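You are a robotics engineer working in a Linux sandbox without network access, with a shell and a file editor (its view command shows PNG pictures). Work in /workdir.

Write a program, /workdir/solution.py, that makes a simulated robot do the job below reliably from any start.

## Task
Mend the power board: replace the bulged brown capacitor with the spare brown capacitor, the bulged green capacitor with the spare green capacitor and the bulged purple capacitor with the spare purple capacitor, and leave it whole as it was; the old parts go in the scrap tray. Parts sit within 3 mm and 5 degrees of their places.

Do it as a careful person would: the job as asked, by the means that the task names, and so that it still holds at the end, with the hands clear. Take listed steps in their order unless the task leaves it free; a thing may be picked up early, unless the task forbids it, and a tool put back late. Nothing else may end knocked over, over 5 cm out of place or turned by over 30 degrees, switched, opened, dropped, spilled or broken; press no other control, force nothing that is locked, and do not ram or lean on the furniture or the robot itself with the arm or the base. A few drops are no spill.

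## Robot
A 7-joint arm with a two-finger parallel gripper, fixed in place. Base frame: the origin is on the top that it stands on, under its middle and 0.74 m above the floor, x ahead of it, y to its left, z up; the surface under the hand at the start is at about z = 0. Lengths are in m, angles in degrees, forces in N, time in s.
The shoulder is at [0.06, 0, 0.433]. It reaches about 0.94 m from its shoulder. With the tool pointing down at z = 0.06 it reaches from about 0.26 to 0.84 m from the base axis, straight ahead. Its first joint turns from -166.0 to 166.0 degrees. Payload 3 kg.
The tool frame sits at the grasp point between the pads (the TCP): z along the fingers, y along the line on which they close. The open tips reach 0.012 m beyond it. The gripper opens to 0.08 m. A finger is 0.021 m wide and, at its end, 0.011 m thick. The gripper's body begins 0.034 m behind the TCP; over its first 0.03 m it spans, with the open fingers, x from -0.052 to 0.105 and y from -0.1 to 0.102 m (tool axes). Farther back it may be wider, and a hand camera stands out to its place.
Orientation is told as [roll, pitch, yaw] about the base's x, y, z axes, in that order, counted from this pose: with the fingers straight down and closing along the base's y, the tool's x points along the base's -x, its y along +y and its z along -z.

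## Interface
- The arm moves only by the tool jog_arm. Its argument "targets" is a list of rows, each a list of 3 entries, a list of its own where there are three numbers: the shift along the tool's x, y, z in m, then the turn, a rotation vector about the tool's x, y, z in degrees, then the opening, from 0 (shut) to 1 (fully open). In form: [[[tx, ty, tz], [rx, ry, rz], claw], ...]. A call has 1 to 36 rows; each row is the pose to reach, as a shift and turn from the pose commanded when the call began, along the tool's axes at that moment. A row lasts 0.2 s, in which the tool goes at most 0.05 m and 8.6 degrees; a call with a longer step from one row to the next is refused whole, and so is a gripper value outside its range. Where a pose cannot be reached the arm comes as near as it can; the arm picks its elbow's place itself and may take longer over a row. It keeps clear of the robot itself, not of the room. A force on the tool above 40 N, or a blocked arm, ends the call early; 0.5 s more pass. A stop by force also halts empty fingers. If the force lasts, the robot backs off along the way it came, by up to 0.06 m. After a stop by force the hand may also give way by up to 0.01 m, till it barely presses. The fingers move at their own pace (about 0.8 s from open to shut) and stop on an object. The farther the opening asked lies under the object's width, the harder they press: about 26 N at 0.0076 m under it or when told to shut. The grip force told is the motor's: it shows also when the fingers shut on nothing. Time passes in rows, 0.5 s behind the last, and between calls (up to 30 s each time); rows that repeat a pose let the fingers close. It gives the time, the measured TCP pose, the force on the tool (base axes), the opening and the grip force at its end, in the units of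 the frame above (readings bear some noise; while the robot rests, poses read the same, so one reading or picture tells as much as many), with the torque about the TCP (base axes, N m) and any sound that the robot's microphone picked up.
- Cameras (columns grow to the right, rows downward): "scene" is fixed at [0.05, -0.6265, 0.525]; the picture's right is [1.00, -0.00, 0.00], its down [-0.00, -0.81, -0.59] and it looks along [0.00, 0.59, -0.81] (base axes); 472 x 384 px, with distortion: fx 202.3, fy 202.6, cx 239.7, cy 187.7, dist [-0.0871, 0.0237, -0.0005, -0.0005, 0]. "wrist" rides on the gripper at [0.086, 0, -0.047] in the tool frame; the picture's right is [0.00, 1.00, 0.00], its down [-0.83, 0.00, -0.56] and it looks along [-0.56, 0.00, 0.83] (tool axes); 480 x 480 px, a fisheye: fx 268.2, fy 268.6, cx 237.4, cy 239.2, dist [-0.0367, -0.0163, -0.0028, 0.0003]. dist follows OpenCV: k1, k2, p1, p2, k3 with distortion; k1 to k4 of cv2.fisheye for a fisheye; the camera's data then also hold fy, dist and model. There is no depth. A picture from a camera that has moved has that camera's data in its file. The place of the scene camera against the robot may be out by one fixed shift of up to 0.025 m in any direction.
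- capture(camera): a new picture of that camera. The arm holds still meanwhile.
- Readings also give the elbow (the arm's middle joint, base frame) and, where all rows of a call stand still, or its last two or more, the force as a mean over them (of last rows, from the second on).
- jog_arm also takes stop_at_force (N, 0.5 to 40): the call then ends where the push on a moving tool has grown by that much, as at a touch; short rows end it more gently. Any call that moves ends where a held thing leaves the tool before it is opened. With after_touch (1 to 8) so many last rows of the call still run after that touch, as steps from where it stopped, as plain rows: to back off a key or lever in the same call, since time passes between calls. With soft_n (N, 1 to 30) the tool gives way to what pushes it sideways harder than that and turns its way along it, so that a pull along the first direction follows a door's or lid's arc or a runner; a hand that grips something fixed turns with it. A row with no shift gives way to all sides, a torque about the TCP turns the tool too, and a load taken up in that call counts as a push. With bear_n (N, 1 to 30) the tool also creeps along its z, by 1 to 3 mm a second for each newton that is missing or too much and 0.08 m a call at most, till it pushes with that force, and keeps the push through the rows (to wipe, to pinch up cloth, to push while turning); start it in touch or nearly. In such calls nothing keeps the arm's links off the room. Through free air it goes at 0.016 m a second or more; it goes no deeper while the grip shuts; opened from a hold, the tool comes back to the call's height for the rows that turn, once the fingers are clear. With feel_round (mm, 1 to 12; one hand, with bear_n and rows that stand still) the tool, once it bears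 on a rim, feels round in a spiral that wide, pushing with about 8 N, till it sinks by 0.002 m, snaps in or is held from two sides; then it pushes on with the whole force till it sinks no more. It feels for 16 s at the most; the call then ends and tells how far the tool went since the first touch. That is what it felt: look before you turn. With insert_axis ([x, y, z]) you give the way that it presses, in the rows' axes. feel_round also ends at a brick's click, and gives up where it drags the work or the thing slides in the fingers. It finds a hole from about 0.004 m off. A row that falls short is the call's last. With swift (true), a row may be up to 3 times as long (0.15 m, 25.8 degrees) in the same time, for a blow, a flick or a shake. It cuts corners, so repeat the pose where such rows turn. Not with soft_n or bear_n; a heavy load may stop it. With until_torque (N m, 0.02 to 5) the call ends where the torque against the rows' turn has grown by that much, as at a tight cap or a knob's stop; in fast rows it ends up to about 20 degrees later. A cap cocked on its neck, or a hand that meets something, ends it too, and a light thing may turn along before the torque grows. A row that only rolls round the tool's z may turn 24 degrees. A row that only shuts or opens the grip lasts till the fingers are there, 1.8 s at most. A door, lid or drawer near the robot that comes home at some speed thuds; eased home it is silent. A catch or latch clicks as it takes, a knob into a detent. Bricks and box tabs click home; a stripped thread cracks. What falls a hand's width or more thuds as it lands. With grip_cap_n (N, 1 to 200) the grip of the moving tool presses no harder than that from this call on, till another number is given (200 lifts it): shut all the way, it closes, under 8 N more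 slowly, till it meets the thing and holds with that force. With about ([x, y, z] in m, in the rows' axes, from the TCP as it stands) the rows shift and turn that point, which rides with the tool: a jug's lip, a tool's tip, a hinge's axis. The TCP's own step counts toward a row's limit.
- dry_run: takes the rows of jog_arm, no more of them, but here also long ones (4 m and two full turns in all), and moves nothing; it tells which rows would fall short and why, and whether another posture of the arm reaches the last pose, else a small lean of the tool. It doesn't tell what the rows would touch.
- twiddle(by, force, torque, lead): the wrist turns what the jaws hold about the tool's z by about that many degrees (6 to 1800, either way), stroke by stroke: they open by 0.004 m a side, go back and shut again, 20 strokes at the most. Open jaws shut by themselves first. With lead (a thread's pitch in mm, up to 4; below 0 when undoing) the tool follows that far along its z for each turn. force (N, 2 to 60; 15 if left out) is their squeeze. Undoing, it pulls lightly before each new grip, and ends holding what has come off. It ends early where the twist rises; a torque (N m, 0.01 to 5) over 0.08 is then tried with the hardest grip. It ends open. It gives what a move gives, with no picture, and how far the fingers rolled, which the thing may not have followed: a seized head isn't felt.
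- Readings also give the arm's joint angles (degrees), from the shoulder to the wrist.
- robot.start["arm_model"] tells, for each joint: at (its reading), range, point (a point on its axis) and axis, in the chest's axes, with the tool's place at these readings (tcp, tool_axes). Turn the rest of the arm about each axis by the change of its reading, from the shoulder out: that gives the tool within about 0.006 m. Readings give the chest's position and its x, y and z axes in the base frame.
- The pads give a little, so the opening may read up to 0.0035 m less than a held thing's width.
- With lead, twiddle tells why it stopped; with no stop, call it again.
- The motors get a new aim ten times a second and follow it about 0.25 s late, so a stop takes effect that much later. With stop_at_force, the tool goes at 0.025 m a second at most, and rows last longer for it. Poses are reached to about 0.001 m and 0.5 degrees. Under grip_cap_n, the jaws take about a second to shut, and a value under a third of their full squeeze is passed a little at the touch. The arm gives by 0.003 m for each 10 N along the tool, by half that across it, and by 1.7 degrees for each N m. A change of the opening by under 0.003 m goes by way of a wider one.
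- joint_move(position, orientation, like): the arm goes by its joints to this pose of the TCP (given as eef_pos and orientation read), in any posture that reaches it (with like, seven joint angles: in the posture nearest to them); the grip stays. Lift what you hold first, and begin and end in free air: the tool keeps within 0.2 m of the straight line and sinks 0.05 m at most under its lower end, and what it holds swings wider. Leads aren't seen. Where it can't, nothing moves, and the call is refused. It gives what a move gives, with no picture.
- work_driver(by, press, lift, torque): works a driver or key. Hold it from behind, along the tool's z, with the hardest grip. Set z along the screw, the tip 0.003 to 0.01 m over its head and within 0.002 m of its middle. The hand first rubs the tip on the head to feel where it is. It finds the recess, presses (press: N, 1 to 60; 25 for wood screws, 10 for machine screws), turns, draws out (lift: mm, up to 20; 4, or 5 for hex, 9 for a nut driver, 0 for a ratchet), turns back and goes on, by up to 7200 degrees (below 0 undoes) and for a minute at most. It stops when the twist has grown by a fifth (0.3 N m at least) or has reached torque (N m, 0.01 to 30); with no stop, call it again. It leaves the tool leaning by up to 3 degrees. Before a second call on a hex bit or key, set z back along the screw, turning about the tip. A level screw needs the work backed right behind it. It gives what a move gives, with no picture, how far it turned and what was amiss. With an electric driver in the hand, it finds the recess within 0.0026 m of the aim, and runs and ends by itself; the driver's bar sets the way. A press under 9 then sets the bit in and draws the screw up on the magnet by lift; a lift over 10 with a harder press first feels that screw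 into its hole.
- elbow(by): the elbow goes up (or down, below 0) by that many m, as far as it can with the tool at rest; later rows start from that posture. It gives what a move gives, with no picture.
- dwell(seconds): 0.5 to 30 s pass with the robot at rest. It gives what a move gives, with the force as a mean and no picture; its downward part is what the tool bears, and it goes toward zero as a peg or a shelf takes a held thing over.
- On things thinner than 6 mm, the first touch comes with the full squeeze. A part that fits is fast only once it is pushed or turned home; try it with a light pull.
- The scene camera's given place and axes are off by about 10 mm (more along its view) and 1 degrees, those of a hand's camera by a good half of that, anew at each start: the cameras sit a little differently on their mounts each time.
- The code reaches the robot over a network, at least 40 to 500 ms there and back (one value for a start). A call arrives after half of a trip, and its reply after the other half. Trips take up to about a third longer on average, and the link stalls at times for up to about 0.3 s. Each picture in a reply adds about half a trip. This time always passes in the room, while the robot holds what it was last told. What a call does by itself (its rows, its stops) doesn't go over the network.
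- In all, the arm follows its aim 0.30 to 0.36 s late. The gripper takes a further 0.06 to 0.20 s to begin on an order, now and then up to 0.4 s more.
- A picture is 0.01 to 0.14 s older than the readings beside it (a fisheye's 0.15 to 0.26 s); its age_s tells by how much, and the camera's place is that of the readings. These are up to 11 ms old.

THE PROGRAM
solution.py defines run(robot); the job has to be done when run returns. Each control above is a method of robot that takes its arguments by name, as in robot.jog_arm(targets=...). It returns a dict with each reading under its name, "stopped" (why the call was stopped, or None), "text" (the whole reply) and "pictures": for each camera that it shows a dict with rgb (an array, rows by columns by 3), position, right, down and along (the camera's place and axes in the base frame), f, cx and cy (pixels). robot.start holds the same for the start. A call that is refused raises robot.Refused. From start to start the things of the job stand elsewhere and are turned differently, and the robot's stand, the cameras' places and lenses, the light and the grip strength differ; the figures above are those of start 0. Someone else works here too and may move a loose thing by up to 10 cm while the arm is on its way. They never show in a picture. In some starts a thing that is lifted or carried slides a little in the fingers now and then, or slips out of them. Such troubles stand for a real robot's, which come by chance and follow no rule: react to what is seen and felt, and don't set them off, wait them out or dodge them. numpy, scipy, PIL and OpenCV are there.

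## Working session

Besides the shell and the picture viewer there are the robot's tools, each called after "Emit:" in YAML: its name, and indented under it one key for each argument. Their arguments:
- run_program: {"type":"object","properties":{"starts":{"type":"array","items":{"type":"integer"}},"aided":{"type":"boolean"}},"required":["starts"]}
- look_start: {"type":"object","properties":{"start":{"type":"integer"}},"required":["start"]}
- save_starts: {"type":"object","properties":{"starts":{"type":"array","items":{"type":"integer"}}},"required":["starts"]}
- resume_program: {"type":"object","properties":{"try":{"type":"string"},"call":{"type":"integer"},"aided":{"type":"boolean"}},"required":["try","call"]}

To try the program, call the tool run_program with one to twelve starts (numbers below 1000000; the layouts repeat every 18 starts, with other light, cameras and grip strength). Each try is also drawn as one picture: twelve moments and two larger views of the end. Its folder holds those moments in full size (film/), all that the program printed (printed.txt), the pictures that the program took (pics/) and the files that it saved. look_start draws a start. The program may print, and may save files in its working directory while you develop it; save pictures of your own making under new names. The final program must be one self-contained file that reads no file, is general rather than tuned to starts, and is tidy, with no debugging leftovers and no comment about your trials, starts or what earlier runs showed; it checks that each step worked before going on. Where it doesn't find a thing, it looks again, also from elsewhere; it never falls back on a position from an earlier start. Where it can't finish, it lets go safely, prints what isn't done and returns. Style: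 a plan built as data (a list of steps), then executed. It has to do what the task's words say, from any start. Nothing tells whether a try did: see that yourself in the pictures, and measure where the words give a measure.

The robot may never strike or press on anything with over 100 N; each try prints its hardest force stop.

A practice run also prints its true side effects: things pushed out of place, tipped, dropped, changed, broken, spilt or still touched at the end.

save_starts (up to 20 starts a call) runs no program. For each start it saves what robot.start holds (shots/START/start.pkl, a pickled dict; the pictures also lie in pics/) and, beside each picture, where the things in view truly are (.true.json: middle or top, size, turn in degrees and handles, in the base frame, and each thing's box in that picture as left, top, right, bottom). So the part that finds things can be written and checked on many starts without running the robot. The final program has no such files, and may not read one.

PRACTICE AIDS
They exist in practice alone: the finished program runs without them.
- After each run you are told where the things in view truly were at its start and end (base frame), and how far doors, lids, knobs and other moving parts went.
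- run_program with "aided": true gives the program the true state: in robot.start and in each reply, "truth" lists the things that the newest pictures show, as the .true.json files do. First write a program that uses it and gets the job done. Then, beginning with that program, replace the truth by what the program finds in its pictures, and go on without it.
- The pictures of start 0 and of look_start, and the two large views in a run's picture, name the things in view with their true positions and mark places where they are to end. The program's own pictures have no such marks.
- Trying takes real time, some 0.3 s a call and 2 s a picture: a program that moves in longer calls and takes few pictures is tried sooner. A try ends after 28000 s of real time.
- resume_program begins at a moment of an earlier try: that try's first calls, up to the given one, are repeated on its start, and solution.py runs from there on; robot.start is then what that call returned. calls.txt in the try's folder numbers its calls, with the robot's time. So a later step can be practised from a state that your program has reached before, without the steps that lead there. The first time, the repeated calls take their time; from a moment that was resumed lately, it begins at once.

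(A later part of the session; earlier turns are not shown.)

View /workdir/v/a.png

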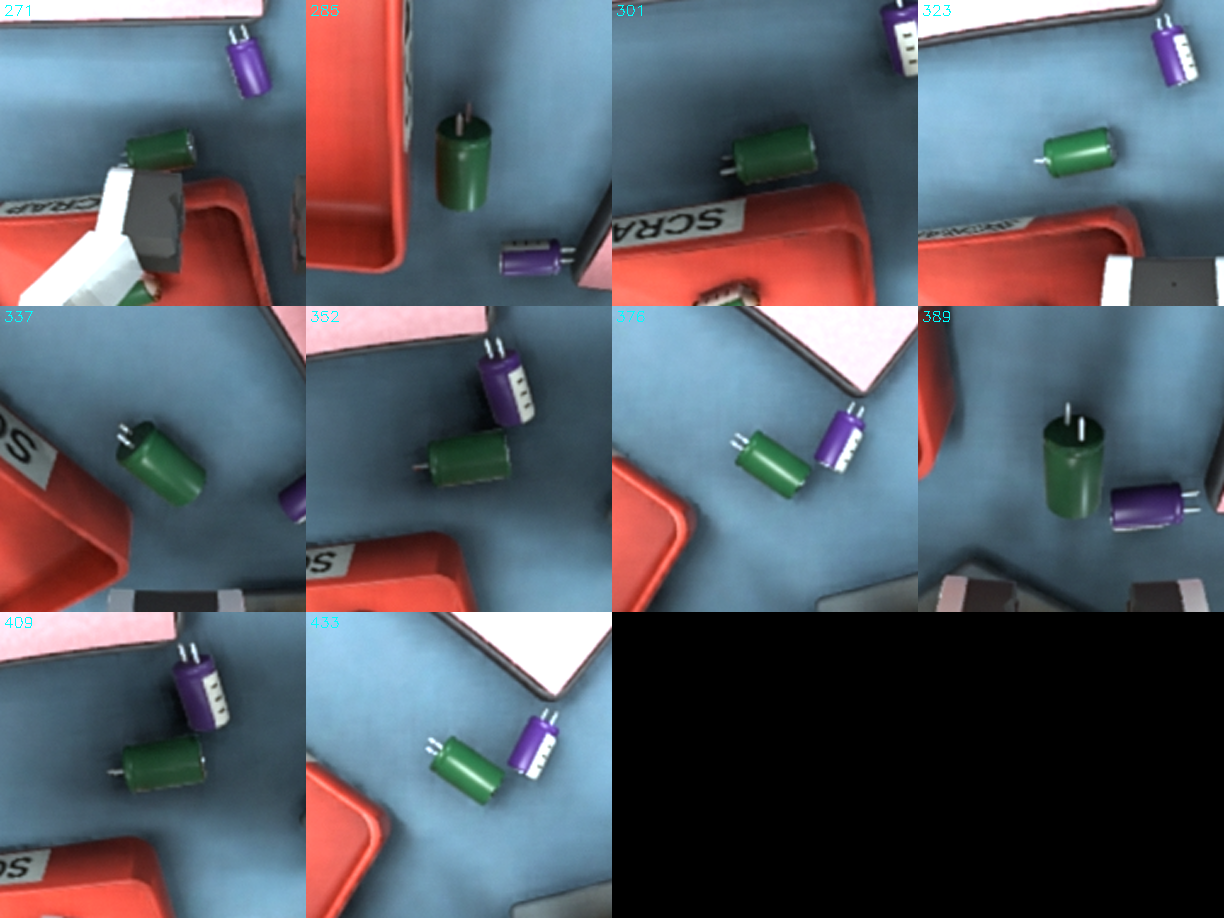

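```bash
cd /workdir/dev; wc -l s*.py; cat s9_job.py
```

```text
   125 s1_base.py
   286 s2_motion.py
   136 s3_picture.py
   149 s4_find.py
   222 s5_caps.py
   149 s6_hand.py
   111 s7_bench.py
   187 s8_eyes.py
   654 s9_job.py
    13 showfit.py
    30 stripes.py
  2062 total
# --------------------------------------------------------------------------- the work

GRIP_DEPTH = 0.003
PICK_HEIGHT = FINGER_TIP + 0.0025
LEVEL_FINGER_HEIGHT = 0.0113
EDGE_MARGIN = 0.012
HOVER = 0.045
LOW_PARTS = 0.004
DRAGS = [  # how far a capacitor is slid lengthwise, and either rolled or turned
    (slide, roll, twist) for slide in (0, -0.01, 0.01, -0.025, 0.025, -0.05, 0.05)
    for roll in np.arange(-3, 4) * 0.004 for twist in (0, -25, 25, -50, 50)
    if (slide or roll or twist) and not (roll and twist)
]
FOAM_HOLES = (0.0, -0.04, 0.04)
CALIBRATION_VIEWS = ((0.25, 34, 180), (0.2, 15, 270), (0.19, 20, 90), (0.2, 0, 0), (0.17, 10, 200))
CHECK_VIEWS = ((0.22, 34, 270), (0.22, 25, 90), (0.25, 34, 180))
TRIALS = {  # after a miss: the shift along the tool's x and y (mm) and the twist with which to try again
    BOARD: ((0, 0, 0), (0, 0, 0), (0, 0, 4), (0, 0, -4)),
    FOAM: ((0, 0, 0), (-1.2, 0, 0), (1.2, 0, 0), (0, 0, 0), (-0.7, 1.1, 0), (-0.7, -1.1, 0), (0.7, 1.1, 0),
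           (0.7, -1.1, 0), (-2.4, 0, 0), (2.4, 0, 0), (0, 0, 0)),
}


def lifted(pose, rise):
    return pose[0] + rise * UP, pose[1]


def down_to(pose, rise=HOVER):
    """The way straight down to a pose."""
    return [lifted(pose, rise), pose]


def openings_for(kind):
    """Openings with which to come down over a capacitor, the roomiest first."""
    return [2 * (kind.radius + clearance) for clearance in (0.004, 0.0025, 0.0015)]


class Job:
    """The steps of the plan.  Each does what is still missing, so it may be repeated after a setback."""

    def __init__(self, robot):
        self.robot, self.bench = robot, Bench()
        self.arm = Arm(robot, self.bench)
        self.eyes = Eyes(robot, self.arm, self.bench)
        self.socket = {}     # for each kind, the socket to be mended
        self.held = None     # the name (role, kind) of what is in the fingers
        self.grip = None     # how it stands there, if it is held by its top
        self.across = None   # how it lies there (tool frame), if it is held by its side
        self.missing = {}    # where capacitors that have to be found again were last
        self.caution = 0     # grows with repeated setbacks: more room is asked for, and other grasps are tried
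        self.dead_ends = []  # grips with which the arm did not get to the socket
        self.scrapped, self.seated = set(), set()

    # ---- getting to know the table

    def look_over_table(self):
        arm, bench = self.arm, self.bench
        arm.jaws = FULL_OPENING
        arm.jog(at_height(arm.position, max(arm.position[2], bench.ceiling + 0.08)))
        if bench.table is None:
            scene = self.robot.capture(camera="scene")["pictures"]["scene"]
            bench.table = find_table([Picture(scene["rgb"], Camera(scene))]) or find_table([self.eyes.picture()])
            if bench.table is None:
                raise Setback("the table's edge is not to be seen")
            arm.jog(at_height(bench.from_edge(0.52, 0.18), arm.position[2]))
        pictures = []
        for shift in (0.0, 0.08, -0.08):
            pictures += self.eyes.survey(shift)
            if pictures and self.eyes.find_large_things(pictures):
                bench.ceiling = None
                return
        raise Setback("the board, the trays and the leaflet are not all to be seen")

    def calibrate_camera(self):
        """Find how the camera sits on the hand from the board's rim, seen from several sides."""
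        bench, camera = self.bench, self.eyes.camera
        mount, pictures = (camera.offset, camera.axes), self.eyes.board_views(CALIBRATION_VIEWS)
        if len(pictures) < 3:
            raise Setback("the board cannot be seen from enough sides")
        board, agree = fit_rim(pictures, BOARD, bench.slabs[BOARD], (36, 24, 14, 7, 3, 3), calibrate=True)
        if agree.sum(1).min() < 60:
            camera.offset, camera.axes = mount
            self.eyes.find_again(BOARD)
            raise Setback("the views of the board do not agree")
        self.eyes.find_large_things(self.eyes.overview)
        bench.slabs[BOARD] = board
        self.eyes.orient_board(pictures)
        for kind in KINDS:
            rust = [top_tint(pictures, kind, bench.socket(kind, index) + kind.length * UP)[0] for index in (0, 1)]
            if not abs(rust[0] - rust[1]) > 0.12:
                raise Setback(f"it is not clear which {kind.colour} capacitor is bulged")
            self.socket[kind] = int(np.argmax(rust))

    def find_spare(self, kind):
        self.locate((SPARE, kind))

    def locate(self, name):
        return self.bench.loose.get(name) or self.eyes.find_loose(name, self.missing.get(name))

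    def mislay(self, name, point, what):
        self.bench.loose.pop(name, None)
        self.missing[name] = point
        return Setback(f"the {name[0]} {name[1].colour} capacitor {what}")

    def require_in_place(self, slab, picture):
        if not self.eyes.track(slab, picture):
            self.arm.jog(self.arm.position + 0.03 * UP)
            self.eyes.find_again(slab)
            raise Setback(f"the {slab.shade} has moved")

    # ---- holding

    def fingers_full(self, kind):
        return self.arm.jaws == 0 and abs(self.arm.opening - 2 * kind.radius + 0.001) < 0.003

    def close_on(self, name):
        self.arm.set_jaws(0.0)
        if not self.fingers_full(name[1]):
            self.arm.rest()
        if not self.fingers_full(name[1]):
            self.arm.set_jaws(max(self.arm.opening, 2 * name[1].radius) + 0.005)
            return False
        self.held = name
        self.bench.loose.pop(name, None)
        self.arm.load = spheres([0.0], [0.0], [0.006], name[1].radius)
        return True

    def grasp_at(self, pose, name):
        """Come down to the pose and close the fingers; tell whether they hold the capacitor."""
        self.lower(pose)
        return self.arm.position[2] < pose[0][2] + 0.003 and self.close_on(name)

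    def hold_upright(self, grip):
        self.grip, kind = grip, grip.kind
        depths = np.linspace(kind.radius, kind.length + LEG - kind.radius, 3)[:, None]
        self.arm.load = np.column_stack([grip.points(-depths * UP), np.full(3, kind.radius)])

    def forget_load(self):
        self.held = self.grip = self.across = None
        self.arm.load = NO_LOAD

    def let_go(self, clearance):
        self.arm.set_jaws(2 * self.held[1].radius + 2 * clearance)
        self.forget_load()

    def lower(self, pose, force=4.0, step=0.005):
        """Move gently to a pose; tell whether nothing was in the way."""
        return self.arm.jog(*pose, step=step, stop_at_force=force)

    def lift(self, rise=HOVER, step=0.015):
        self.arm.jog(*lifted(self.arm.aim, rise), step=step)

    def recover(self):
        """After a setback: take note of a lost load, and get the hand up out of what stands about."""
        if self.held and not len(self.arm.load):
            print(self.mislay(self.held, self.arm.position, "has slipped out of the fingers"))
            self.forget_load()
        self.arm.rest()
        if self.arm.position[2] < 0.1:
            self.arm.jog(at_height(self.arm.position, min(self.arm.position[2] + HOVER, 0.1)), step=0.01)

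    # ---- picking up

    def side_grasps(self, can):
        """Tool poses, with penalties, that take a lying capacitor from above."""
        height = max(self.bench.floor_under(can.centre) + PICK_HEIGHT, can.centre[2] + 0.005)
        for heading in heading_of(can.axis) + np.array([0, 180]):
            for lean in (0, -7, 7, -14, 14):
                axes, rise = hand_axes(heading) @ turn("x", lean), height + 0.0002 * abs(lean) - can.centre[2]
                for along in (0.0, -0.004, 0.004, -0.008, 0.008):
                    position = can.centre + can.axis * along + axes[:, 2] * rise / axes[2, 2]
                    yield abs(lean) / 4 + abs(along) * 150, (position, axes)

    def top_grasps(self, can):
        """Tool poses, with penalties, that take a standing capacitor so that it can go into its socket."""
        foot, stripe = can.top - can.kind.length * UP, 0 if can.stripe is None else heading_of(can.stripe)
        for roll in range(0, 360, 15):
            grip = Grip(can.kind, np.array([0.0, 0.0, -GRIP_DEPTH]), roll=roll)
            penalty = 0.0 if can.stripe is None else self.socket_cost(grip)
            if np.isfinite(penalty):
                yield penalty, grip.tool_pose(foot, stripe)

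    def lever_grasps(self, can, along):
        """For a wedged capacitor: penalties, grasps that close along the rim, and the poses that lever it out.

        Held by its top, it is tilted over the edge of its foot; held low, it needs less tilt, over a fingertip."""
        foot, radius, finger = at_height(can.centre, FOAM.top), can.kind.radius, FINGER_PROFILE[0][1]
        for penalty, height, reach, tilt in ((0, can.kind.length - GRIP_DEPTH, radius, 33),
                                             (2, FINGER_TIP, radius + finger, 26), (4, FINGER_TIP, radius + finger, 23)):
            for side, slant in lattice([90, 270], [0, -10, 10]).reshape(-1, 2):
                position, axes = foot + height * UP, hand_axes(heading_of(along) + side + slant)
                for towards in (axes[:, 1], -axes[:, 1]):
                    if self.bench.slabs[FOAM].distance_in_plan(foot + towards * 0.024) < 0.011:
                        pivot, tilting = foot + towards * reach, turn_by(np.cross(UP, towards) * tilt)
                        yield (penalty + abs(slant) / 10 + self.arm.random.uniform(0, 1), (position, axes),
                               (pivot + tilting @ (position - pivot), tilting @ axes))

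    def crowding(self, can, name):
        """A penalty for too little room for fingers and palm at a lying capacitor."""
        bench, opening = self.bench, openings_for(can.kind)[1]
        fingers_room = max(bench.finger_room(pose, opening, name) for _, pose in islice(self.side_grasps(can), 5))
        hand_room = bench.room_in_plan(can.centre, bench.floor_under(can.centre), name, for_hand=True)
        return max(0.004 - fingers_room, 0) * 3000 + max(0.03 - hand_room, 0) * 500

    def drags(self, name):
        """Penalties and first and last poses with which the shut fingers slide, roll or turn a capacitor free."""
        bench, can = self.bench, self.bench.loose[name]
        side, floor = side_of(can.axis), bench.floor_under(can.centre)
        least = min(bench.room_in_plan(rim_of(can.block())[0], floor, name), 0.002) - 0.0005
        for slide, roll, twist in DRAGS:
            shift = can.axis * slide + side * roll
            stations = [Can(can.kind, can.centre + shift * share, turn("z", twist * share) @ can.axis)
                        for share in np.linspace(0.25, 1, 4)]
            swept, end = np.array([rim_of(station.block())[0] for station in stations]), stations[-1]
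            floors = {bench.floor_under(point) for point in (end.top, 2 * end.centre - end.top)}
            if floors == {floor} and bench.room_in_plan(swept, floor, name) > least:
                penalty, turning = self.crowding(end, name) + abs(slide) * 50 + abs(twist) / 30, turn("z", twist)
                for along, offset in lattice([-0.006, 0.0, 0.006], np.linspace(-0.006, 0.006, 5)).reshape(-1, 2):
                    touch = can.axis * along + side * offset + (can.kind.radius + FINGER_TIP) * UP
                    for axes in map(hand_axes, range(0, 360, 15) if abs(offset + roll) < 0.0105 else ()):
                        yield (penalty + self.arm.random.uniform(0, 1), (can.centre + touch, axes),
                               (end.centre + turning @ touch + side * roll, turning @ axes))

    def hover_over(self, grasps, openings, target, ignoring):
        """Of (penalty, pose, further poses), take the best that leaves room and go above it; return its poses."""
        grasps = sorted(((penalty + self.arm.random.uniform(0, 2 * self.caution), poses) for penalty, *poses in grasps),
                        key=lambda grasp: grasp[0])
        for opening in openings:
            rooms = (min(self.bench.finger_room(pose, opening, ignoring) for pose in poses[:1 if opening else 2])
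                     for _, poses in grasps)
            ways = list(islice(((penalty + max(0.006 - room, 0) * 500, down_to(poses[0]) + poses[1:])
                                for (penalty, poses), room in zip(grasps, rooms) if room > 0.001), 100))
            ways = sorted(((penalty + self.eyes.blindness(target, way[0]), way) for penalty, way in ways),
                          key=lambda way: way[0])
            for first in range(0, len(ways), 12):
                self.arm.set_jaws(opening)
                try:
                    return ways[first + self.arm.reach(ways[first:first + 12])][1][1:]
                except NoWay:
                    continue
        raise NoWay("the hand has no room at the capacitor")

    def make_room(self, name):
        """Drag a lying capacitor away from what keeps the fingers from grasping it; return it as it then lies."""
        arm, opening = self.arm, openings_for(name[1])[1] + 0.005 * self.caution
        for _ in range(5):
            can = self.locate(name)
            roomy = (pose for _, pose in self.side_grasps(can) if self.bench.finger_room(pose, opening, name) > 0.001)
            if can.standing or any(arm.options(down_to(pose), opening) for pose in roomy):
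                break
            try:
                first, last = self.hover_over(self.drags(name), [0.0], can.centre, name)
            except NoWay:
                break
            self.require_still_there(name)
            arm.jog(*lifted(first, 0.02))
            self.lower(lifted(first, -0.004), force=2.0, step=0.003)
            if abs(arm.position[2] - first[0][2]) < 0.003:
                arm.jog(arm.aim[0] + last[0] - first[0], last[1], step=0.002, bear_n=3, stop_at_force=10.0)
            self.lift()
            self.mislay(name, can.centre + last[0] - first[0], "has been dragged")
        return self.locate(name)

    def require_still_there(self, name):
        place, can = self.bench.loose[name].centre, self.eyes.confirm(name)
        if not can:
            raise self.mislay(name, place, "is no longer where it was")
        return can

    def see_stripe(self, name):
        place, can = self.bench.loose[name].centre, self.eyes.find_stripe(name)
        if not can:
            raise self.mislay(name, place, "does not show from its sides")
        return can

    def pick_up(self, name):
        arm, can = self.arm, self.make_room(name)
        if can.standing and can.stripe is None and name[0] == SPARE:
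            can = self.see_stripe(name)
        rim = self.bench.rim_under(can)
        grasps = (self.lever_grasps(can, rim) if rim is not None
< truncated lines 295-361 >
... middle of the open pair of holes at a place of a slab; None if they don't show."""
        self.eyes.track(slab, picture)
        block = self.bench.slabs[slab]
        middle, darkness = find_holes(picture, block.world(np.array([*place, 0.0])), block.heading, kind.pitch)
        return middle if darkness > (0.35 if slab is BOARD else 0.15) else None

    def scrap_old(self, kind):
        if kind in self.scrapped:
            return
        arm, bench, name = self.arm, self.bench, (OLD, kind)

        def spot():
            tray = bench.slabs[TRAY]
            places = tray.world(lattice(np.linspace(-0.035, 0.035, 5), [-0.012, 0.0, 0.012], [0.0]).reshape(-1, 3))
            room = np.min([-tray.distance_in_plan(places) - 0.012]
                          + [can.block().distance_in_plan(places) for can in bench.loose.values()], axis=0)
            return at_height(places[room.argmax()], TRAY_FLOOR + 0.001 + below)

        below = kind.length + LEG - GRIP_DEPTH - 0.002 if self.grip else PICK_HEIGHT
        arm.reach([(0.0, down_to((spot(), hand_axes(heading)), 0.06)) for heading in ALL_ROUND])
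        self.require_in_place(TRAY, self.eyes.picture())
        pose = spot(), arm.axes
        arm.jog(*lifted(pose, 0.035))
        self.lower(lifted(pose, -0.002), force=3.0)
        self.let_go(0.006)
        self.lift(0.07)
        self.missing[name] = pose[0]
        if bench.slabs[TRAY].distance_in_plan(self.locate(name).centre) > -0.005:
            raise Setback(f"the bulged {kind.colour} capacitor is not in the scrap tray")
        self.scrapped.add(kind)

    # ---- the spare capacitor

    def take_spare(self, kind):
        if self.held is None and kind not in self.seated:
            self.pick_up((SPARE, kind))

    def level_grasp(self, top, heading):
        """The level tool pose that takes a capacitor, lying at the table's edge, by its top."""
        return at_height(top + level(heading) * GRIP_DEPTH, LEVEL_FINGER_HEIGHT + 0.001), hand_axes(heading, 90)

    def edge_places(self, kind):
        """Free places, with penalties, for the top of a capacitor at the front edge where the level hand reaches."""
        bench, places = self.bench, []
        for along in np.arange(0.2, 0.66, 0.03):
            top = bench.from_edge(along, EDGE_MARGIN)
            needed = Block(top + level(bench.inward) * 0.02, bench.inward, (0.025, kind.radius + 0.025), 0.005)
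            room = min(block.distance(rim_of(needed)[0]).min() for block in bench.things())
            options = room > 0.004 and self.arm.options(down_to(self.level_grasp(top, bench.inward)), 0.03, 0.002)
            if options:
                places.append((options[0][0] + max(0.04 - room, 0) * 60, top))
        return sorted(places, key=lambda place: place[0])[:4]

    def lay_at_edge(self):
        """Lay the capacitor that is held by its side at the front edge, with its top outward."""
        arm, bench, name, across = self.arm, self.bench, self.held, self.across
        kind, outward = across.kind, -level(bench.inward)
        axes = hand_axes(bench.inward + 180 * (across.axis[0] > 0))

        def pose(top):
            centre = at_height(top - outward * kind.length / 2, kind.radius)
            return centre - axes @ across.centre, axes

        places = self.edge_places(kind)
        top = places[arm.reach([(penalty, down_to(pose(top))) for penalty, top in places])][1]
        top = top + self.eyes.track_edge(top + outward * EDGE_MARGIN)
        arm.jog(*lifted(pose(top), 0.02))
        self.lower(lifted(pose(top), -0.0005), force=3.0, step=0.004)
        self.let_go(0.004)
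        self.lift()
        bench.loose[name] = Can(kind, at_height(top - outward * kind.length / 2, kind.radius), outward)

    def take_by_top(self, name):
        """Grasp the capacitor at the edge with the hand level, so that it points along the fingers."""
        arm, bench, kind = self.arm, self.bench, name[1]

        def pose(can):
            return self.level_grasp(can.top, bench.inward + np.clip(wrap(heading_of(-can.axis) - bench.inward), -5, 5))

        can = self.see_stripe(name)
        arm.set_jaws(2 * kind.radius + 0.012)
        arm.reach([(0.0, down_to(pose(can), 0.035))], margin=0.002)
        goal = pose(self.require_still_there(name))
        arm.jog(*lifted(goal, 0.02))
        touched = not self.lower(lifted(goal, -0.005), force=3.0, step=0.003) and arm.stopped
        arm.rest()
        table = arm.position[2] - LEVEL_FINGER_HEIGHT if touched else 0.0
        if table > 0.004:
            raise self.mislay(name, can.centre, "is in the way of the fingers")
        arm.jog(goal[0] + table * UP, goal[1])
        if not self.close_on(name):
            raise self.mislay(name, can.centre, "could not be grasped by its top")
        top = (at_height(goal[0] - goal[1][:, 2] * GRIP_DEPTH, table + kind.radius) - arm.position) @ arm.axes
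        self.hold_upright(Grip(kind, top * [1, 0, 1], roll=heading_of(can.stripe @ arm.axes)))
        self.lift(0.04)

    def stand_spare_up(self, kind):
        """Get the spare into the fingers by its top, and see how it sits there."""
        if kind in self.seated or (self.grip and self.grip.measured):
            return
        if self.across:
            self.lay_at_edge()
            self.take_by_top((SPARE, kind))
        self.measure_grip(self.eyes.picture())

    def measure_grip(self, picture):
        grip, contrast = locate_grip(picture, self.grip)
        grip, match = find_roll(picture, grip)
        if contrast < 0.2 or match < 0.3:
            self.put_down()
            raise Setback(f"the sound top of the spare {grip.kind.colour} capacitor does not show in the fingers")
        self.hold_upright(replace(grip, measured=True))

    def socket_cost(self, grip):
        """How awkward it is to seat a capacitor with this grip; infinite if it can't be done."""
        bench, socket = self.bench, (grip.kind, self.socket[grip.kind])
        pose = grip.tool_pose(bench.socket(*socket), bench.slabs[BOARD].heading + 180)
        opening = 2 * grip.kind.radius + 0.004
        room = bench.finger_room(pose, opening, socket)
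        tried = any(other.kind == grip.kind and abs(wrap(other.roll - grip.roll)) < 10 for other in self.dead_ends)
        fitting = room > 0.001 and abs(grip.lean) < 20 and pose[0][2] - FINGER_TIP > BOARD.top + LOW_PARTS
        options = fitting and not tried and self.arm.options(down_to(pose), opening)
        return options[0][0] + max(0.005 - room, 0) * 500 if options and self.arm.can_hold(pose) else np.inf

    def turn_spare_for_socket(self, kind):
        """If the hand has no room at the socket with this grip, stand the spare in the foam and grasp it anew."""
        if kind in self.seated or np.isfinite(self.socket_cost(self.grip)):
            return
        self.stand_in_foam()
        self.pick_up((SPARE, kind))
        self.measure_grip(self.eyes.picture())

    def stand_in_foam(self):
        bench, name, kind = self.bench, self.held, self.held[1]
        pictures = self.eyes.look(bench.slabs[FOAM].world(np.zeros(3)), 0.2, 15)
        if not pictures:
            raise Setback("the foam cannot be seen")
        self.require_in_place(FOAM, pictures[0])
        foam = bench.slabs[FOAM]

        def fits(x):
            darkness = {pitch: find_holes(pictures[0], foam.world(np.array([x, 0, 0])), foam.heading, pitch)[1]
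                        for pitch in {other.pitch for other in KINDS}}
            return darkness[kind.pitch] > 1.12 * max(value for pitch, value in darkness.items() if pitch != kind.pitch)

        foot, stripe = self.plug(FOAM, [(x, 0.0) for x in FOAM_HOLES if fits(x)], (0, 180))
        self.let_go(0.004)
        self.lift()
        bench.loose[name] = Can(kind, foot + kind.length / 2 * UP, UP, level(stripe))

    def plug(self, slab, places, stripes):
        """Push the legs into one of a slab's pairs of holes; return where, and the stripe's heading."""
        arm, bench, kind = self.arm, self.bench, self.grip.kind
        block = bench.slabs[slab]
        choices = [(place, stripe) for place in places for stripe in stripes]
        poses = [self.grip.tool_pose(block.world(np.array([*place, 0.0])), block.heading + stripe)
                 for place, stripe in choices]
        crowding = [max(0.006 - bench.finger_room(pose, arm.opening + 0.008, None), 0) * 500 for pose in poses]
        place, stripe = choices[arm.reach([(penalty, down_to(pose)) for penalty, pose in zip(crowding, poses)])]
        picture = self.eyes.picture()
        self.require_in_place(slab, picture)
        self.measure_grip(picture)
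        foot = bench.slabs[slab].world(np.array([*place, 0.0]))
        for *shift, twist in TRIALS[slab]:
            self.lower(self.grip.tool_pose(foot + 0.022 * UP, bench.slabs[slab].heading + stripe), force=6.0)
            picture = self.eyes.picture()
            self.measure_grip(picture)
            foot = self.holes_at(slab, place, kind, picture)
            if foot is None:
                raise Setback(f"the holes for the {kind.colour} capacitor do not show")
            heading = bench.slabs[slab].heading + stripe
            if self.push_in(self.grip.tool_pose(foot + arm.axes[:, :2] @ shift / 1000, heading + twist), slab):
                return foot, heading
            self.lift(0.012, step=0.004)
        self.lift()
        self.put_down()
        raise Setback(f"the legs of the spare {kind.colour} capacitor do not go in")

    def push_in(self, pose, slab):
        """Bring the tool down to the pose; tell whether the legs went in, which in the board ends with a snap."""
        arm = self.arm
        self.lower(lifted(pose, LEG + 0.003))
        self.lower(lifted(pose, -0.002), force=3.0, step=0.003)
        if slab is FOAM:
            return arm.position[2] < pose[0][2] + 0.002
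        if "snap" not in arm.heard:
            arm.bear_down(10, feel_round=3)
        return "snap" in arm.heard

    def seat_spare(self, kind):
        if kind in self.seated:
            return
        bench, name, socket = self.bench, self.held, (kind, self.socket[kind])
        try:
            self.plug(BOARD, [kind.sockets[socket[1]]], (180,))
        except NoWay:
            self.dead_ends += [self.grip] * (self.grip is not None)
            raise
        self.let_go(0.0025)
        self.lift(step=0.008)
        if self.new_top(kind, self.eyes.picture()) is None:
            raise self.mislay(name, bench.socket(*socket), "does not sit in its socket")
        bench.emptied.discard(socket)
        self.seated.add(kind)

    def new_top(self, kind, picture):
        """Where the top of a new capacitor shows; None unless it looks sound and seated."""
        self.eyes.track(BOARD, picture)
        wanted = self.bench.socket(kind, self.socket[kind]) + kind.length * UP
        top, contrast = lid_at(picture, kind, wanted)
        good = apart(top, wanted) < 0.0035 and contrast > 0.3 and top_tint([picture], kind, wanted)[0] < 0.12
        return top if good else None

    def check_polarity(self, kind):
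        """See that the stripe is on the socket's minus side; from higher up, if that isn't clear from here."""
        bench, socket = self.bench, (kind, self.socket[kind])

        def polarity(picture):
            top = self.new_top(kind, picture)
            return 0.0 if top is None else stripe_towards(picture, kind, top, bench.slabs[BOARD].heading + 180)

        if polarity(self.eyes.picture()) < 0.15 and sum(map(polarity, self.eyes.board_views(CHECK_VIEWS))) < 0:
            self.seated.discard(kind)
            bench.emptied.add(socket)
            bench.loose[SPARE, kind] = Can(kind, bench.socket(*socket) + kind.length / 2 * UP, UP,
                                           level(bench.slabs[BOARD].heading))
            raise Setback(f"the spare {kind.colour} capacitor sits the wrong way round")

    # ---- ending

    def put_down(self):
        """Lay what is in the fingers on the table by the front edge."""
        if self.held is None:
            return
        if self.across:
            return self.lay_at_edge()
        arm, name = self.arm, self.held
        deeper = level(self.bench.inward) * (max(-self.grip.top[2] - GRIP_DEPTH, 0.0) if self.grip else 0.0)
        ways = [(penalty, down_to(self.level_grasp(top + deeper, self.bench.inward)))
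                for penalty, top in self.edge_places(name[1])]
        pose = ways[arm.reach(ways, margin=0.002)][1][-1]
        self.lower(lifted(pose, -0.002), force=3.0)
        self.let_go(0.005)
        self.lift()
        self.missing[name] = pose[0] + pose[1][:, 2] * 0.015

    def check_board(self):
        pictures = self.eyes.board_views(CHECK_VIEWS)
        if not pictures:
            raise Setback("the board cannot be seen")
        self.require_in_place(BOARD, pictures[-1])
        for kind in KINDS:
            if all(self.new_top(kind, picture) is None for picture in pictures):
                raise Setback(f"the new {kind.colour} capacitor does not look seated")

    def withdraw(self):
        self.arm.jog(at_height(self.arm.position, max(self.arm.position[2], 0.15)))


# --------------------------------------------------------------------------- the plan

TRIES = 12


def stages_for(kind):
    return [
        (f"put the bulged {kind.colour} capacitor in the scrap tray", [Job.take_out_old, Job.scrap_old], (kind,)),
        (f"seat the spare {kind.colour} capacitor",
         [Job.take_spare, Job.stand_spare_up, Job.turn_spare_for_socket, Job.seat_spare, Job.check_polarity], (kind,)),
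    ]


PLAN = [  # what a stage is for, its steps and their arguments; after a setback a stage begins again
    ("find the board, the trays and the leaflet", [Job.look_over_table], ()),
    ("measure the board and find the bulged capacitors", [Job.calibrate_camera], ()),
    *((f"find the spare {kind.colour} capacitor", [Job.find_spare], (kind,)) for kind in KINDS),
    *(stage for kind in KINDS for stage in stages_for(kind)),
    ("check the mended board", [Job.check_board, Job.withdraw], ()),
]


def carry_out(job, steps, arguments):
    """Do a stage's steps, again after each setback; tell whether they came off."""
    for setbacks in range(TRIES):
        job.caution = int(np.clip(setbacks - 1, 0, 3))
        try:
            if setbacks:
                job.recover()
            for step in steps:
                step(job, *arguments)
            return True
        except Lost as setback:
            print(setback)
            return False
        except (Setback, job.robot.Refused) as setback:
            print(setback)
    return False


def run(robot):
    job = Job(robot)
    for index, (purpose, steps, arguments) in enumerate(PLAN):
        if not carry_out(job, steps, arguments):
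            carry_out(job, [Job.recover, Job.put_down, Job.withdraw], ())
            print("Not done:", "; ".join(stage[0] for stage in PLAN[index:]))
            return
        print("Done:", purpose)
```

```bash
cd /workdir/dev; cat s7_bench.py s8_eyes.py
```

```text
# --------------------------------------------------------------------------- what stands on the table

BOARD_PARTS = [  # middle, half sizes and top of the base plate, the transformer, the heat sinks and the low parts
    ((0.0, 0.0), (0.112, 0.082), 0.007),
    ((0.004, 0.013), (0.017, 0.018), 0.057),
    ((0.0, 0.058), (0.08, 0.012), 0.063),
    ((-0.072, 0.0), (0.014, 0.052), 0.048),
]
TRAY_FLOOR = 0.004
STORE_HEIGHT = 0.14


class Bench:
    """What has been seen on the table.  Until all large things are, the space under `ceiling` counts as taken."""

    def __init__(self):
        self.table = self.leaflet = None
        self.ceiling = LEAFLET_HEIGHT + 0.015
        self.slabs, self.loose, self.emptied = {}, {}, set()

    @property
    def inward(self):
        return self.table.heading + 90

    def from_edge(self, along, depth):
        """The point on the table this far along the front edge from the robot, and this far in from it."""
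        foot = self.table.local(np.zeros(3))[0]
        return self.table.world(np.array([foot - np.sign(foot) * along, depth - self.table.half[1], 0.0]))

    def socket(self, kind, index):
        return self.slabs[BOARD].world(np.array([*kind.sockets[index], 0.0]))

    def fixtures(self, ignoring=None):
        """Blocks for the board, the trays and the leaflet, but for one socket's capacitor."""
        board, foam, tray, leaflet = self.slabs[BOARD], self.slabs[FOAM], self.slabs[TRAY], self.leaflet
        blocks = [board, foam, replace(foam, half=(0.07, 0.035), top=0.007)]
        blocks += [Block(board.world(np.array([*middle, 0])), board.heading, half, top)
                   for middle, half, top in BOARD_PARTS]
        blocks += [Block(self.socket(kind, index), 0.0, (kind.radius,) * 2, BOARD.top + kind.length + BULGE,
                         rounding=kind.radius)
                   for kind in KINDS for index in (0, 1) if (kind, index) not in self.emptied | {ignoring}]
        for x, y in ((1, 0), (-1, 0), (0, 1), (0, -1)):
            middle = np.array([x * (tray.half[0] - 0.002), y * (tray.half[1] - 0.002), 0])
            blocks.append(replace(tray, centre=tray.world(middle), half=np.where([x, y], 0.002, tray.half)))
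        return blocks + [replace(leaflet, half=(leaflet.half[0] + 0.015, leaflet.half[1] * (1 - 0.8 * share)),
                                 top=leaflet.top * (share + 0.125)) for share in np.arange(8) / 8]

    def things(self, ignoring=None):
        """Blocks for all that stands on the table, but for one loose capacitor or one socket's."""
        return self.fixtures(ignoring) + [can.block() for name, can in self.loose.items() if name != ignoring]

    def surroundings(self):
        """Blocks for the table, the wall behind it, the door behind the robot and the bottles beside the leaflet."""
        back = self.table.local(self.leaflet.centre)[1] + self.table.half[1] if self.leaflet else 2 * self.table.half[1]
        return [self.table, Block(self.from_edge(0.7, back + 0.41), self.table.heading, (1.2, 0.3), 2.0),
                Block(self.from_edge(-0.5, back + 0.26), self.table.heading, (0.5, 0.3), 2.0),
                Block(self.from_edge(1.1, back + 0.1), self.table.heading, (0.42, 0.17), STORE_HEIGHT)]

    def distance(self, points):
        gaps = [block.distance(points) for block in self.surroundings() + ([] if self.ceiling else self.things())]
        return np.min(gaps + ([points[..., 2] - self.ceiling] if self.ceiling else []), axis=0)

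    def finger_room(self, pose, opening, ignoring):
        """The gap between the fingers and all but what they grasp and what they stand on."""
        points = pose[0] + fingers(opening, 8)[:, :3] @ pose[1].T + 0.003 * UP
        return min((block.distance(points).min() for block in self.things(ignoring)
                    if block.distance_in_plan(pose[0]) < 0.06), default=0.02)

    def room_in_plan(self, points, floor, ignoring, for_hand=False):
        """How far points keep from the table's edge and from what rises above a floor.

        With `for_hand`, the room that fingers and palm take beside tall things is left out."""
        def taken(block):
            return 0.1 if block.top > 0.08 else 0.011 if block.top > floor + 0.016 else 0.0

        gaps = [block.distance_in_plan(points) - for_hand * taken(block)
                for block in self.things(ignoring) + ROBOT_STAND[:1] if block.top > floor + 0.002]
        return np.min(gaps + [-self.table.distance_in_plan(points)])

    def hides(self, target, eye):
        """Whether something stands close before a point, or nearly so, as seen from a camera's place."""
        ahead = np.arange(0.004, 0.06, 0.002)
        sight, clearance = target + np.outer(ahead, unit(eye - target)), np.minimum(ahead / 3, 0.004)
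        return self.ceiling is None and any((block.distance(sight) < clearance).any() for block in self.fixtures())

    def floor_under(self, point):
        """The height of what a loose thing at this place rests on."""
        floors = ((BOARD, BOARD.top), (FOAM, FOAM.top), (TRAY, TRAY_FLOOR))
        return max([height for slab, height in floors if self.slabs[slab].distance_in_plan(point) < 0], default=0.0)

    def rim_under(self, can):
        """If a capacitor stands wedged at the rim of the foam's tray, the way that rim runs; else None."""
        foam = self.slabs[FOAM]
        outside = np.abs(foam.local(can.centre)) - foam.half
        if can.standing and -0.018 < outside.max() < 0.012:
            return level(foam.heading + 90 * outside.argmin())
        return None

    def within_reach(self, points):
        """Which points lie on the table between the robot, the leaflet and the end of the arm's reach."""
        ahead = points @ unit(self.from_edge(1.0, 0.0) - self.from_edge(0.0, 0.0))
        return ((self.table.distance_in_plan(points) < -0.002)
                & (ahead > 0.14) & (np.linalg.norm(points, axis=-1) < 0.88)
                & (self.leaflet.local(points)[..., 1] < -self.leaflet.half[1] - 0.005)
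                & (ROBOT_STAND[0].distance_in_plan(points) > 0.01))

    def on_open_table(self, points):
        return (self.within_reach(points) & (self.slabs[BOARD].distance_in_plan(points) > 0.018)
                & (self.slabs[TRAY].distance_in_plan(points) > 0))


# --------------------------------------------------------------------------- looking

ALL_ROUND = np.arange(0, 360, 45)
OLD, SPARE = "bulged", "spare"


class Eyes:
    """Takes the pictures and keeps the bench up to date with them."""

    def __init__(self, robot, arm, bench):
        self.robot, self.arm, self.bench = robot, arm, bench
        self.camera = Camera(robot.start["pictures"]["wrist"], arm.pose)
        self.overview = []

    def picture(self):
        self.arm.rest()
        rgb = self.robot.capture(camera="wrist")["pictures"]["wrist"]["rgb"]
        return Picture(rgb, self.camera, self.arm.pose, self.arm.opening)

    def blindness(self, target, pose):
        """The penalty for a tool pose from which the camera would not see the target."""
        return 5.0 * self.bench.hides(target, pose[0] + pose[1] @ self.camera.offset)

    def look(self, target, distance, tilt, headings=ALL_ROUND):
        """A list with a picture of the target from one of the headings; empty if the arm gets to none."""
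        sight = self.camera.offset + self.camera.axes[:, 2] * distance
        poses = [(target - axes @ sight, axes) for axes in (hand_axes(heading, tilt) for heading in headings)]
        try:
            self.arm.reach([(self.blindness(target, pose), [pose]) for pose in poses])
        except NoWay:
            return []
        return [self.picture()]

    def survey(self, shift=0.0):
        """Three pictures from high above the working part of the table."""
        targets = [self.bench.from_edge(along + shift, 0.2 - shift / 2) for along in (0.48, 0.3, 0.68)]
        self.overview = [picture for target in targets
                         for picture in self.look(target, 0.45, 28, heading_of(target) + np.arange(90, 271, 45))]
        return self.overview

    # ---- the large things

    def find_large_things(self, pictures):
        bench = self.bench
        bench.table = find_table(pictures) or bench.table
        bench.table = fit_rim(pictures, MAT, bench.table, sides=((1, -1),), count=120)[0]
        bench.leaflet = find_leaflet(pictures, bench.table) or bench.leaflet
        for slab in (BOARD, FOAM, TRAY):
            block = find_slab(pictures, slab)
            if block:
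                bench.slabs[slab] = block
        return bench.leaflet is not None and len(bench.slabs) == 3

    def board_views(self, wishes):
        """Pictures of the board for those wishes (distance, tilt, heading against the board) that can be met."""
        board = self.bench.slabs[BOARD]
        return [picture for distance, tilt, heading in wishes
                for picture in self.look(board.world(np.zeros(3)), distance, tilt,
                                         board.heading + heading + np.array([0, -20, 20]))]

    def orient_board(self, pictures):
        """Tell the board's two ends apart by where its capacitors stand."""
        def standing(board):
            return sum(top_tint(pictures, kind, board.world(np.array([*socket, kind.length])))[1] > -0.42
                       for kind in KINDS for socket in kind.sockets)

        board = self.bench.slabs[BOARD]
        self.bench.slabs[BOARD] = max(board, replace(board, heading=board.heading + 180), key=standing)

    def track(self, slab, picture):
        """Follow a slab that should be about where it was; tell whether it is."""
        block = self.bench.slabs[slab]
        if slab is TRAY:
            floor = replace(block, half=np.array(TRAY.half) - 0.008, top=TRAY_FLOOR)
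            return picture.sample(picture.mask("mat"), rim_of(floor)[0]).mean() < 0.1
        fitted, agree = fit_rim([picture], slab, block)
        if agree.reshape(2, 2).sum(1).min() >= 7:
            block = fitted
        points, outward = rim_of(block)
        astray = (picture.sample(picture.mask(slab.shade), points + 0.007 * outward)
                  + picture.sample(picture.mask("mat"), points - 0.005 * outward))
        there = agree.sum() >= 15 and astray.sum() < 14
        if there:
            self.bench.slabs[slab] = block
        return there

    def track_edge(self, point):
        """Correct the table's front edge by what the camera shows of it near a point; return the shift."""
        picture, table, outward = self.picture(), self.bench.table, -level(self.bench.inward)
        points = point + np.outer(np.linspace(-0.08, 0.08, 30), level(table.heading))
        pixels, _, found = rim_hits(picture, MAT, points, np.tile(outward, (30, 1)), 50)
        shifts = (picture.on_plane(pixels[found], 0.0) - points[found]) @ outward
        if len(shifts) < 8 or (np.abs(shifts - np.median(shifts)) < 0.003).sum() < 8:
            raise Setback("the table's edge does not show")
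        shift = outward * np.median(shifts)
        self.bench.table = replace(table, centre=table.centre[:2] + shift[:2])
        return shift

    def find_again(self, slab):
        """Look for a slab that is no longer where it was."""
        last = self.bench.slabs[slab]
        for shift in (None, 0.0, 0.08):
            pictures = self.look(last.world(np.zeros(3)), 0.32, 28) if shift is None else self.survey(shift)
            block = find_slab(pictures, slab)
            if block:
                self.bench.slabs[slab] = replace(block, heading=last.heading + wrap(block.heading - last.heading, 180))
                if slab is BOARD:
                    self.orient_board(pictures)
                return
        raise Setback(f"the {slab.shade} is not to be seen")

    # ---- loose capacitors

    def could_be(self, name, can, in_tray):
        """Whether a body lies within reach and is none of the other capacitors."""
        bench = self.bench
        known = [other.centre for key, other in bench.loose.items() if key != name]
        known += [bench.socket(kind, index) for kind in KINDS for index in (0, 1) if (kind, index) not in bench.emptied]
        return (bench.within_reach(can.centre) and (in_tray or bench.slabs[TRAY].distance_in_plan(can.centre) > 0)
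                and all(apart(can.centre, place) > 1.3 * can.kind.radius for place in known))

    def well_seen(self, can, quality, least):
        """Whether a fit is good enough.  One that stands at an open socket shows little of its own colour."""
        at_socket = any(apart(can.centre, self.bench.socket(*socket)) < 0.004 for socket in self.bench.emptied)
        return quality > (0.02 if at_socket and can.standing else least)

    def inspect(self, name, point, in_tray=False):
        """Look closely, from above and from aside, for a capacitor near a point; None if it isn't there."""
        bench, kind = self.bench, name[1]
        floor = bench.floor_under(point)
        pictures = self.look(at_height(point, floor), 0.18, 34) or self.look(at_height(point, floor), 0.22, 15)
        nearby = leads(pictures, kind, lambda points: bench.within_reach(points) & (apart(points, point) < 0.13), floor)
        nearby = [lead for lead in nearby if self.could_be(name, Can(kind, lead, UP), in_tray)][:4]
        if not nearby:
            return None
        pictures += self.look(nearby[0], 0.15, 5, heading_of(self.arm.axes[:, 0]) + np.array([90, -90, 45, -45, 0]))
        for lead in nearby:
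            showing = [picture for picture in pictures if picture.shows(lead)] or pictures[:1]
            heights = {bench.floor_under(lead + level(heading) * 0.015) for heading in ALL_ROUND}
            can, quality = fit_can(showing, ways_to_rest(kind, pictures[0], lead, heights))
            if self.well_seen(can, quality, 0.3) and self.could_be(name, can, in_tray):
                return right_way_round(showing, can)
        return None

    def places_to_search(self, kind, near):
        """Where to look for a loose capacitor: first where it was, then wherever fresh overviews show something."""
        bench = self.bench
        yield from [near] if near is not None else leads(self.overview, kind, bench.on_open_table)[:2]
        for shift in (0.0, 0.08):
            yield from leads(self.survey(shift), kind, bench.on_open_table)[:3]
            yield from (bench.slabs[slab].world(np.zeros(3)) for slab in (BOARD, TRAY))

    def find_loose(self, name, near=None):
        self.bench.loose.pop(name, None)
        for count, point in enumerate(self.places_to_search(name[1], near)):
            can = self.inspect(name, point, in_tray=name[0] == OLD or count > 3)
            if can:
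                self.bench.loose[name] = can
                return can
        raise Lost(f"the {name[0]} {name[1].colour} capacitor is not to be seen")

    def from_aside(self, can, heading):
        """A list with a picture of a capacitor's side, from as low as the arm gets."""
        headings = heading + np.array([0, -25, 25])
        return self.look(can.centre, 0.15, -20, headings) or self.look(can.centre, 0.14, -3, headings)

    def find_stripe(self, name):
        """Look at a loose capacitor from its sides for the stripe that marks its negative leg."""
        can = self.bench.loose[name]
        headings = heading_of(side_of(can.axis)) + np.array([0, 120, 240] if can.standing else [0, 180])
        pictures = [picture for heading in headings for picture in self.from_aside(can, heading)]
        seen = pictures and self.confirm(name, pictures)
        if seen:
            seen.stripe = stripe_of(pictures, seen)
        return seen

    def confirm(self, name, pictures=None):
        """A loose capacitor as the pictures, or else a new one, show it; None if it is no longer where it was."""
        can = self.bench.loose[name]
        seen, quality = fit_can(pictures or [self.picture()], [can])
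        unmoved = apart(seen.centre, can.centre) < 0.008 and seen.axis @ can.axis > 0.94
        if not (unmoved and self.well_seen(seen, quality, 0.1)):
            return None
        self.bench.loose[name] = seen
        return seen
```

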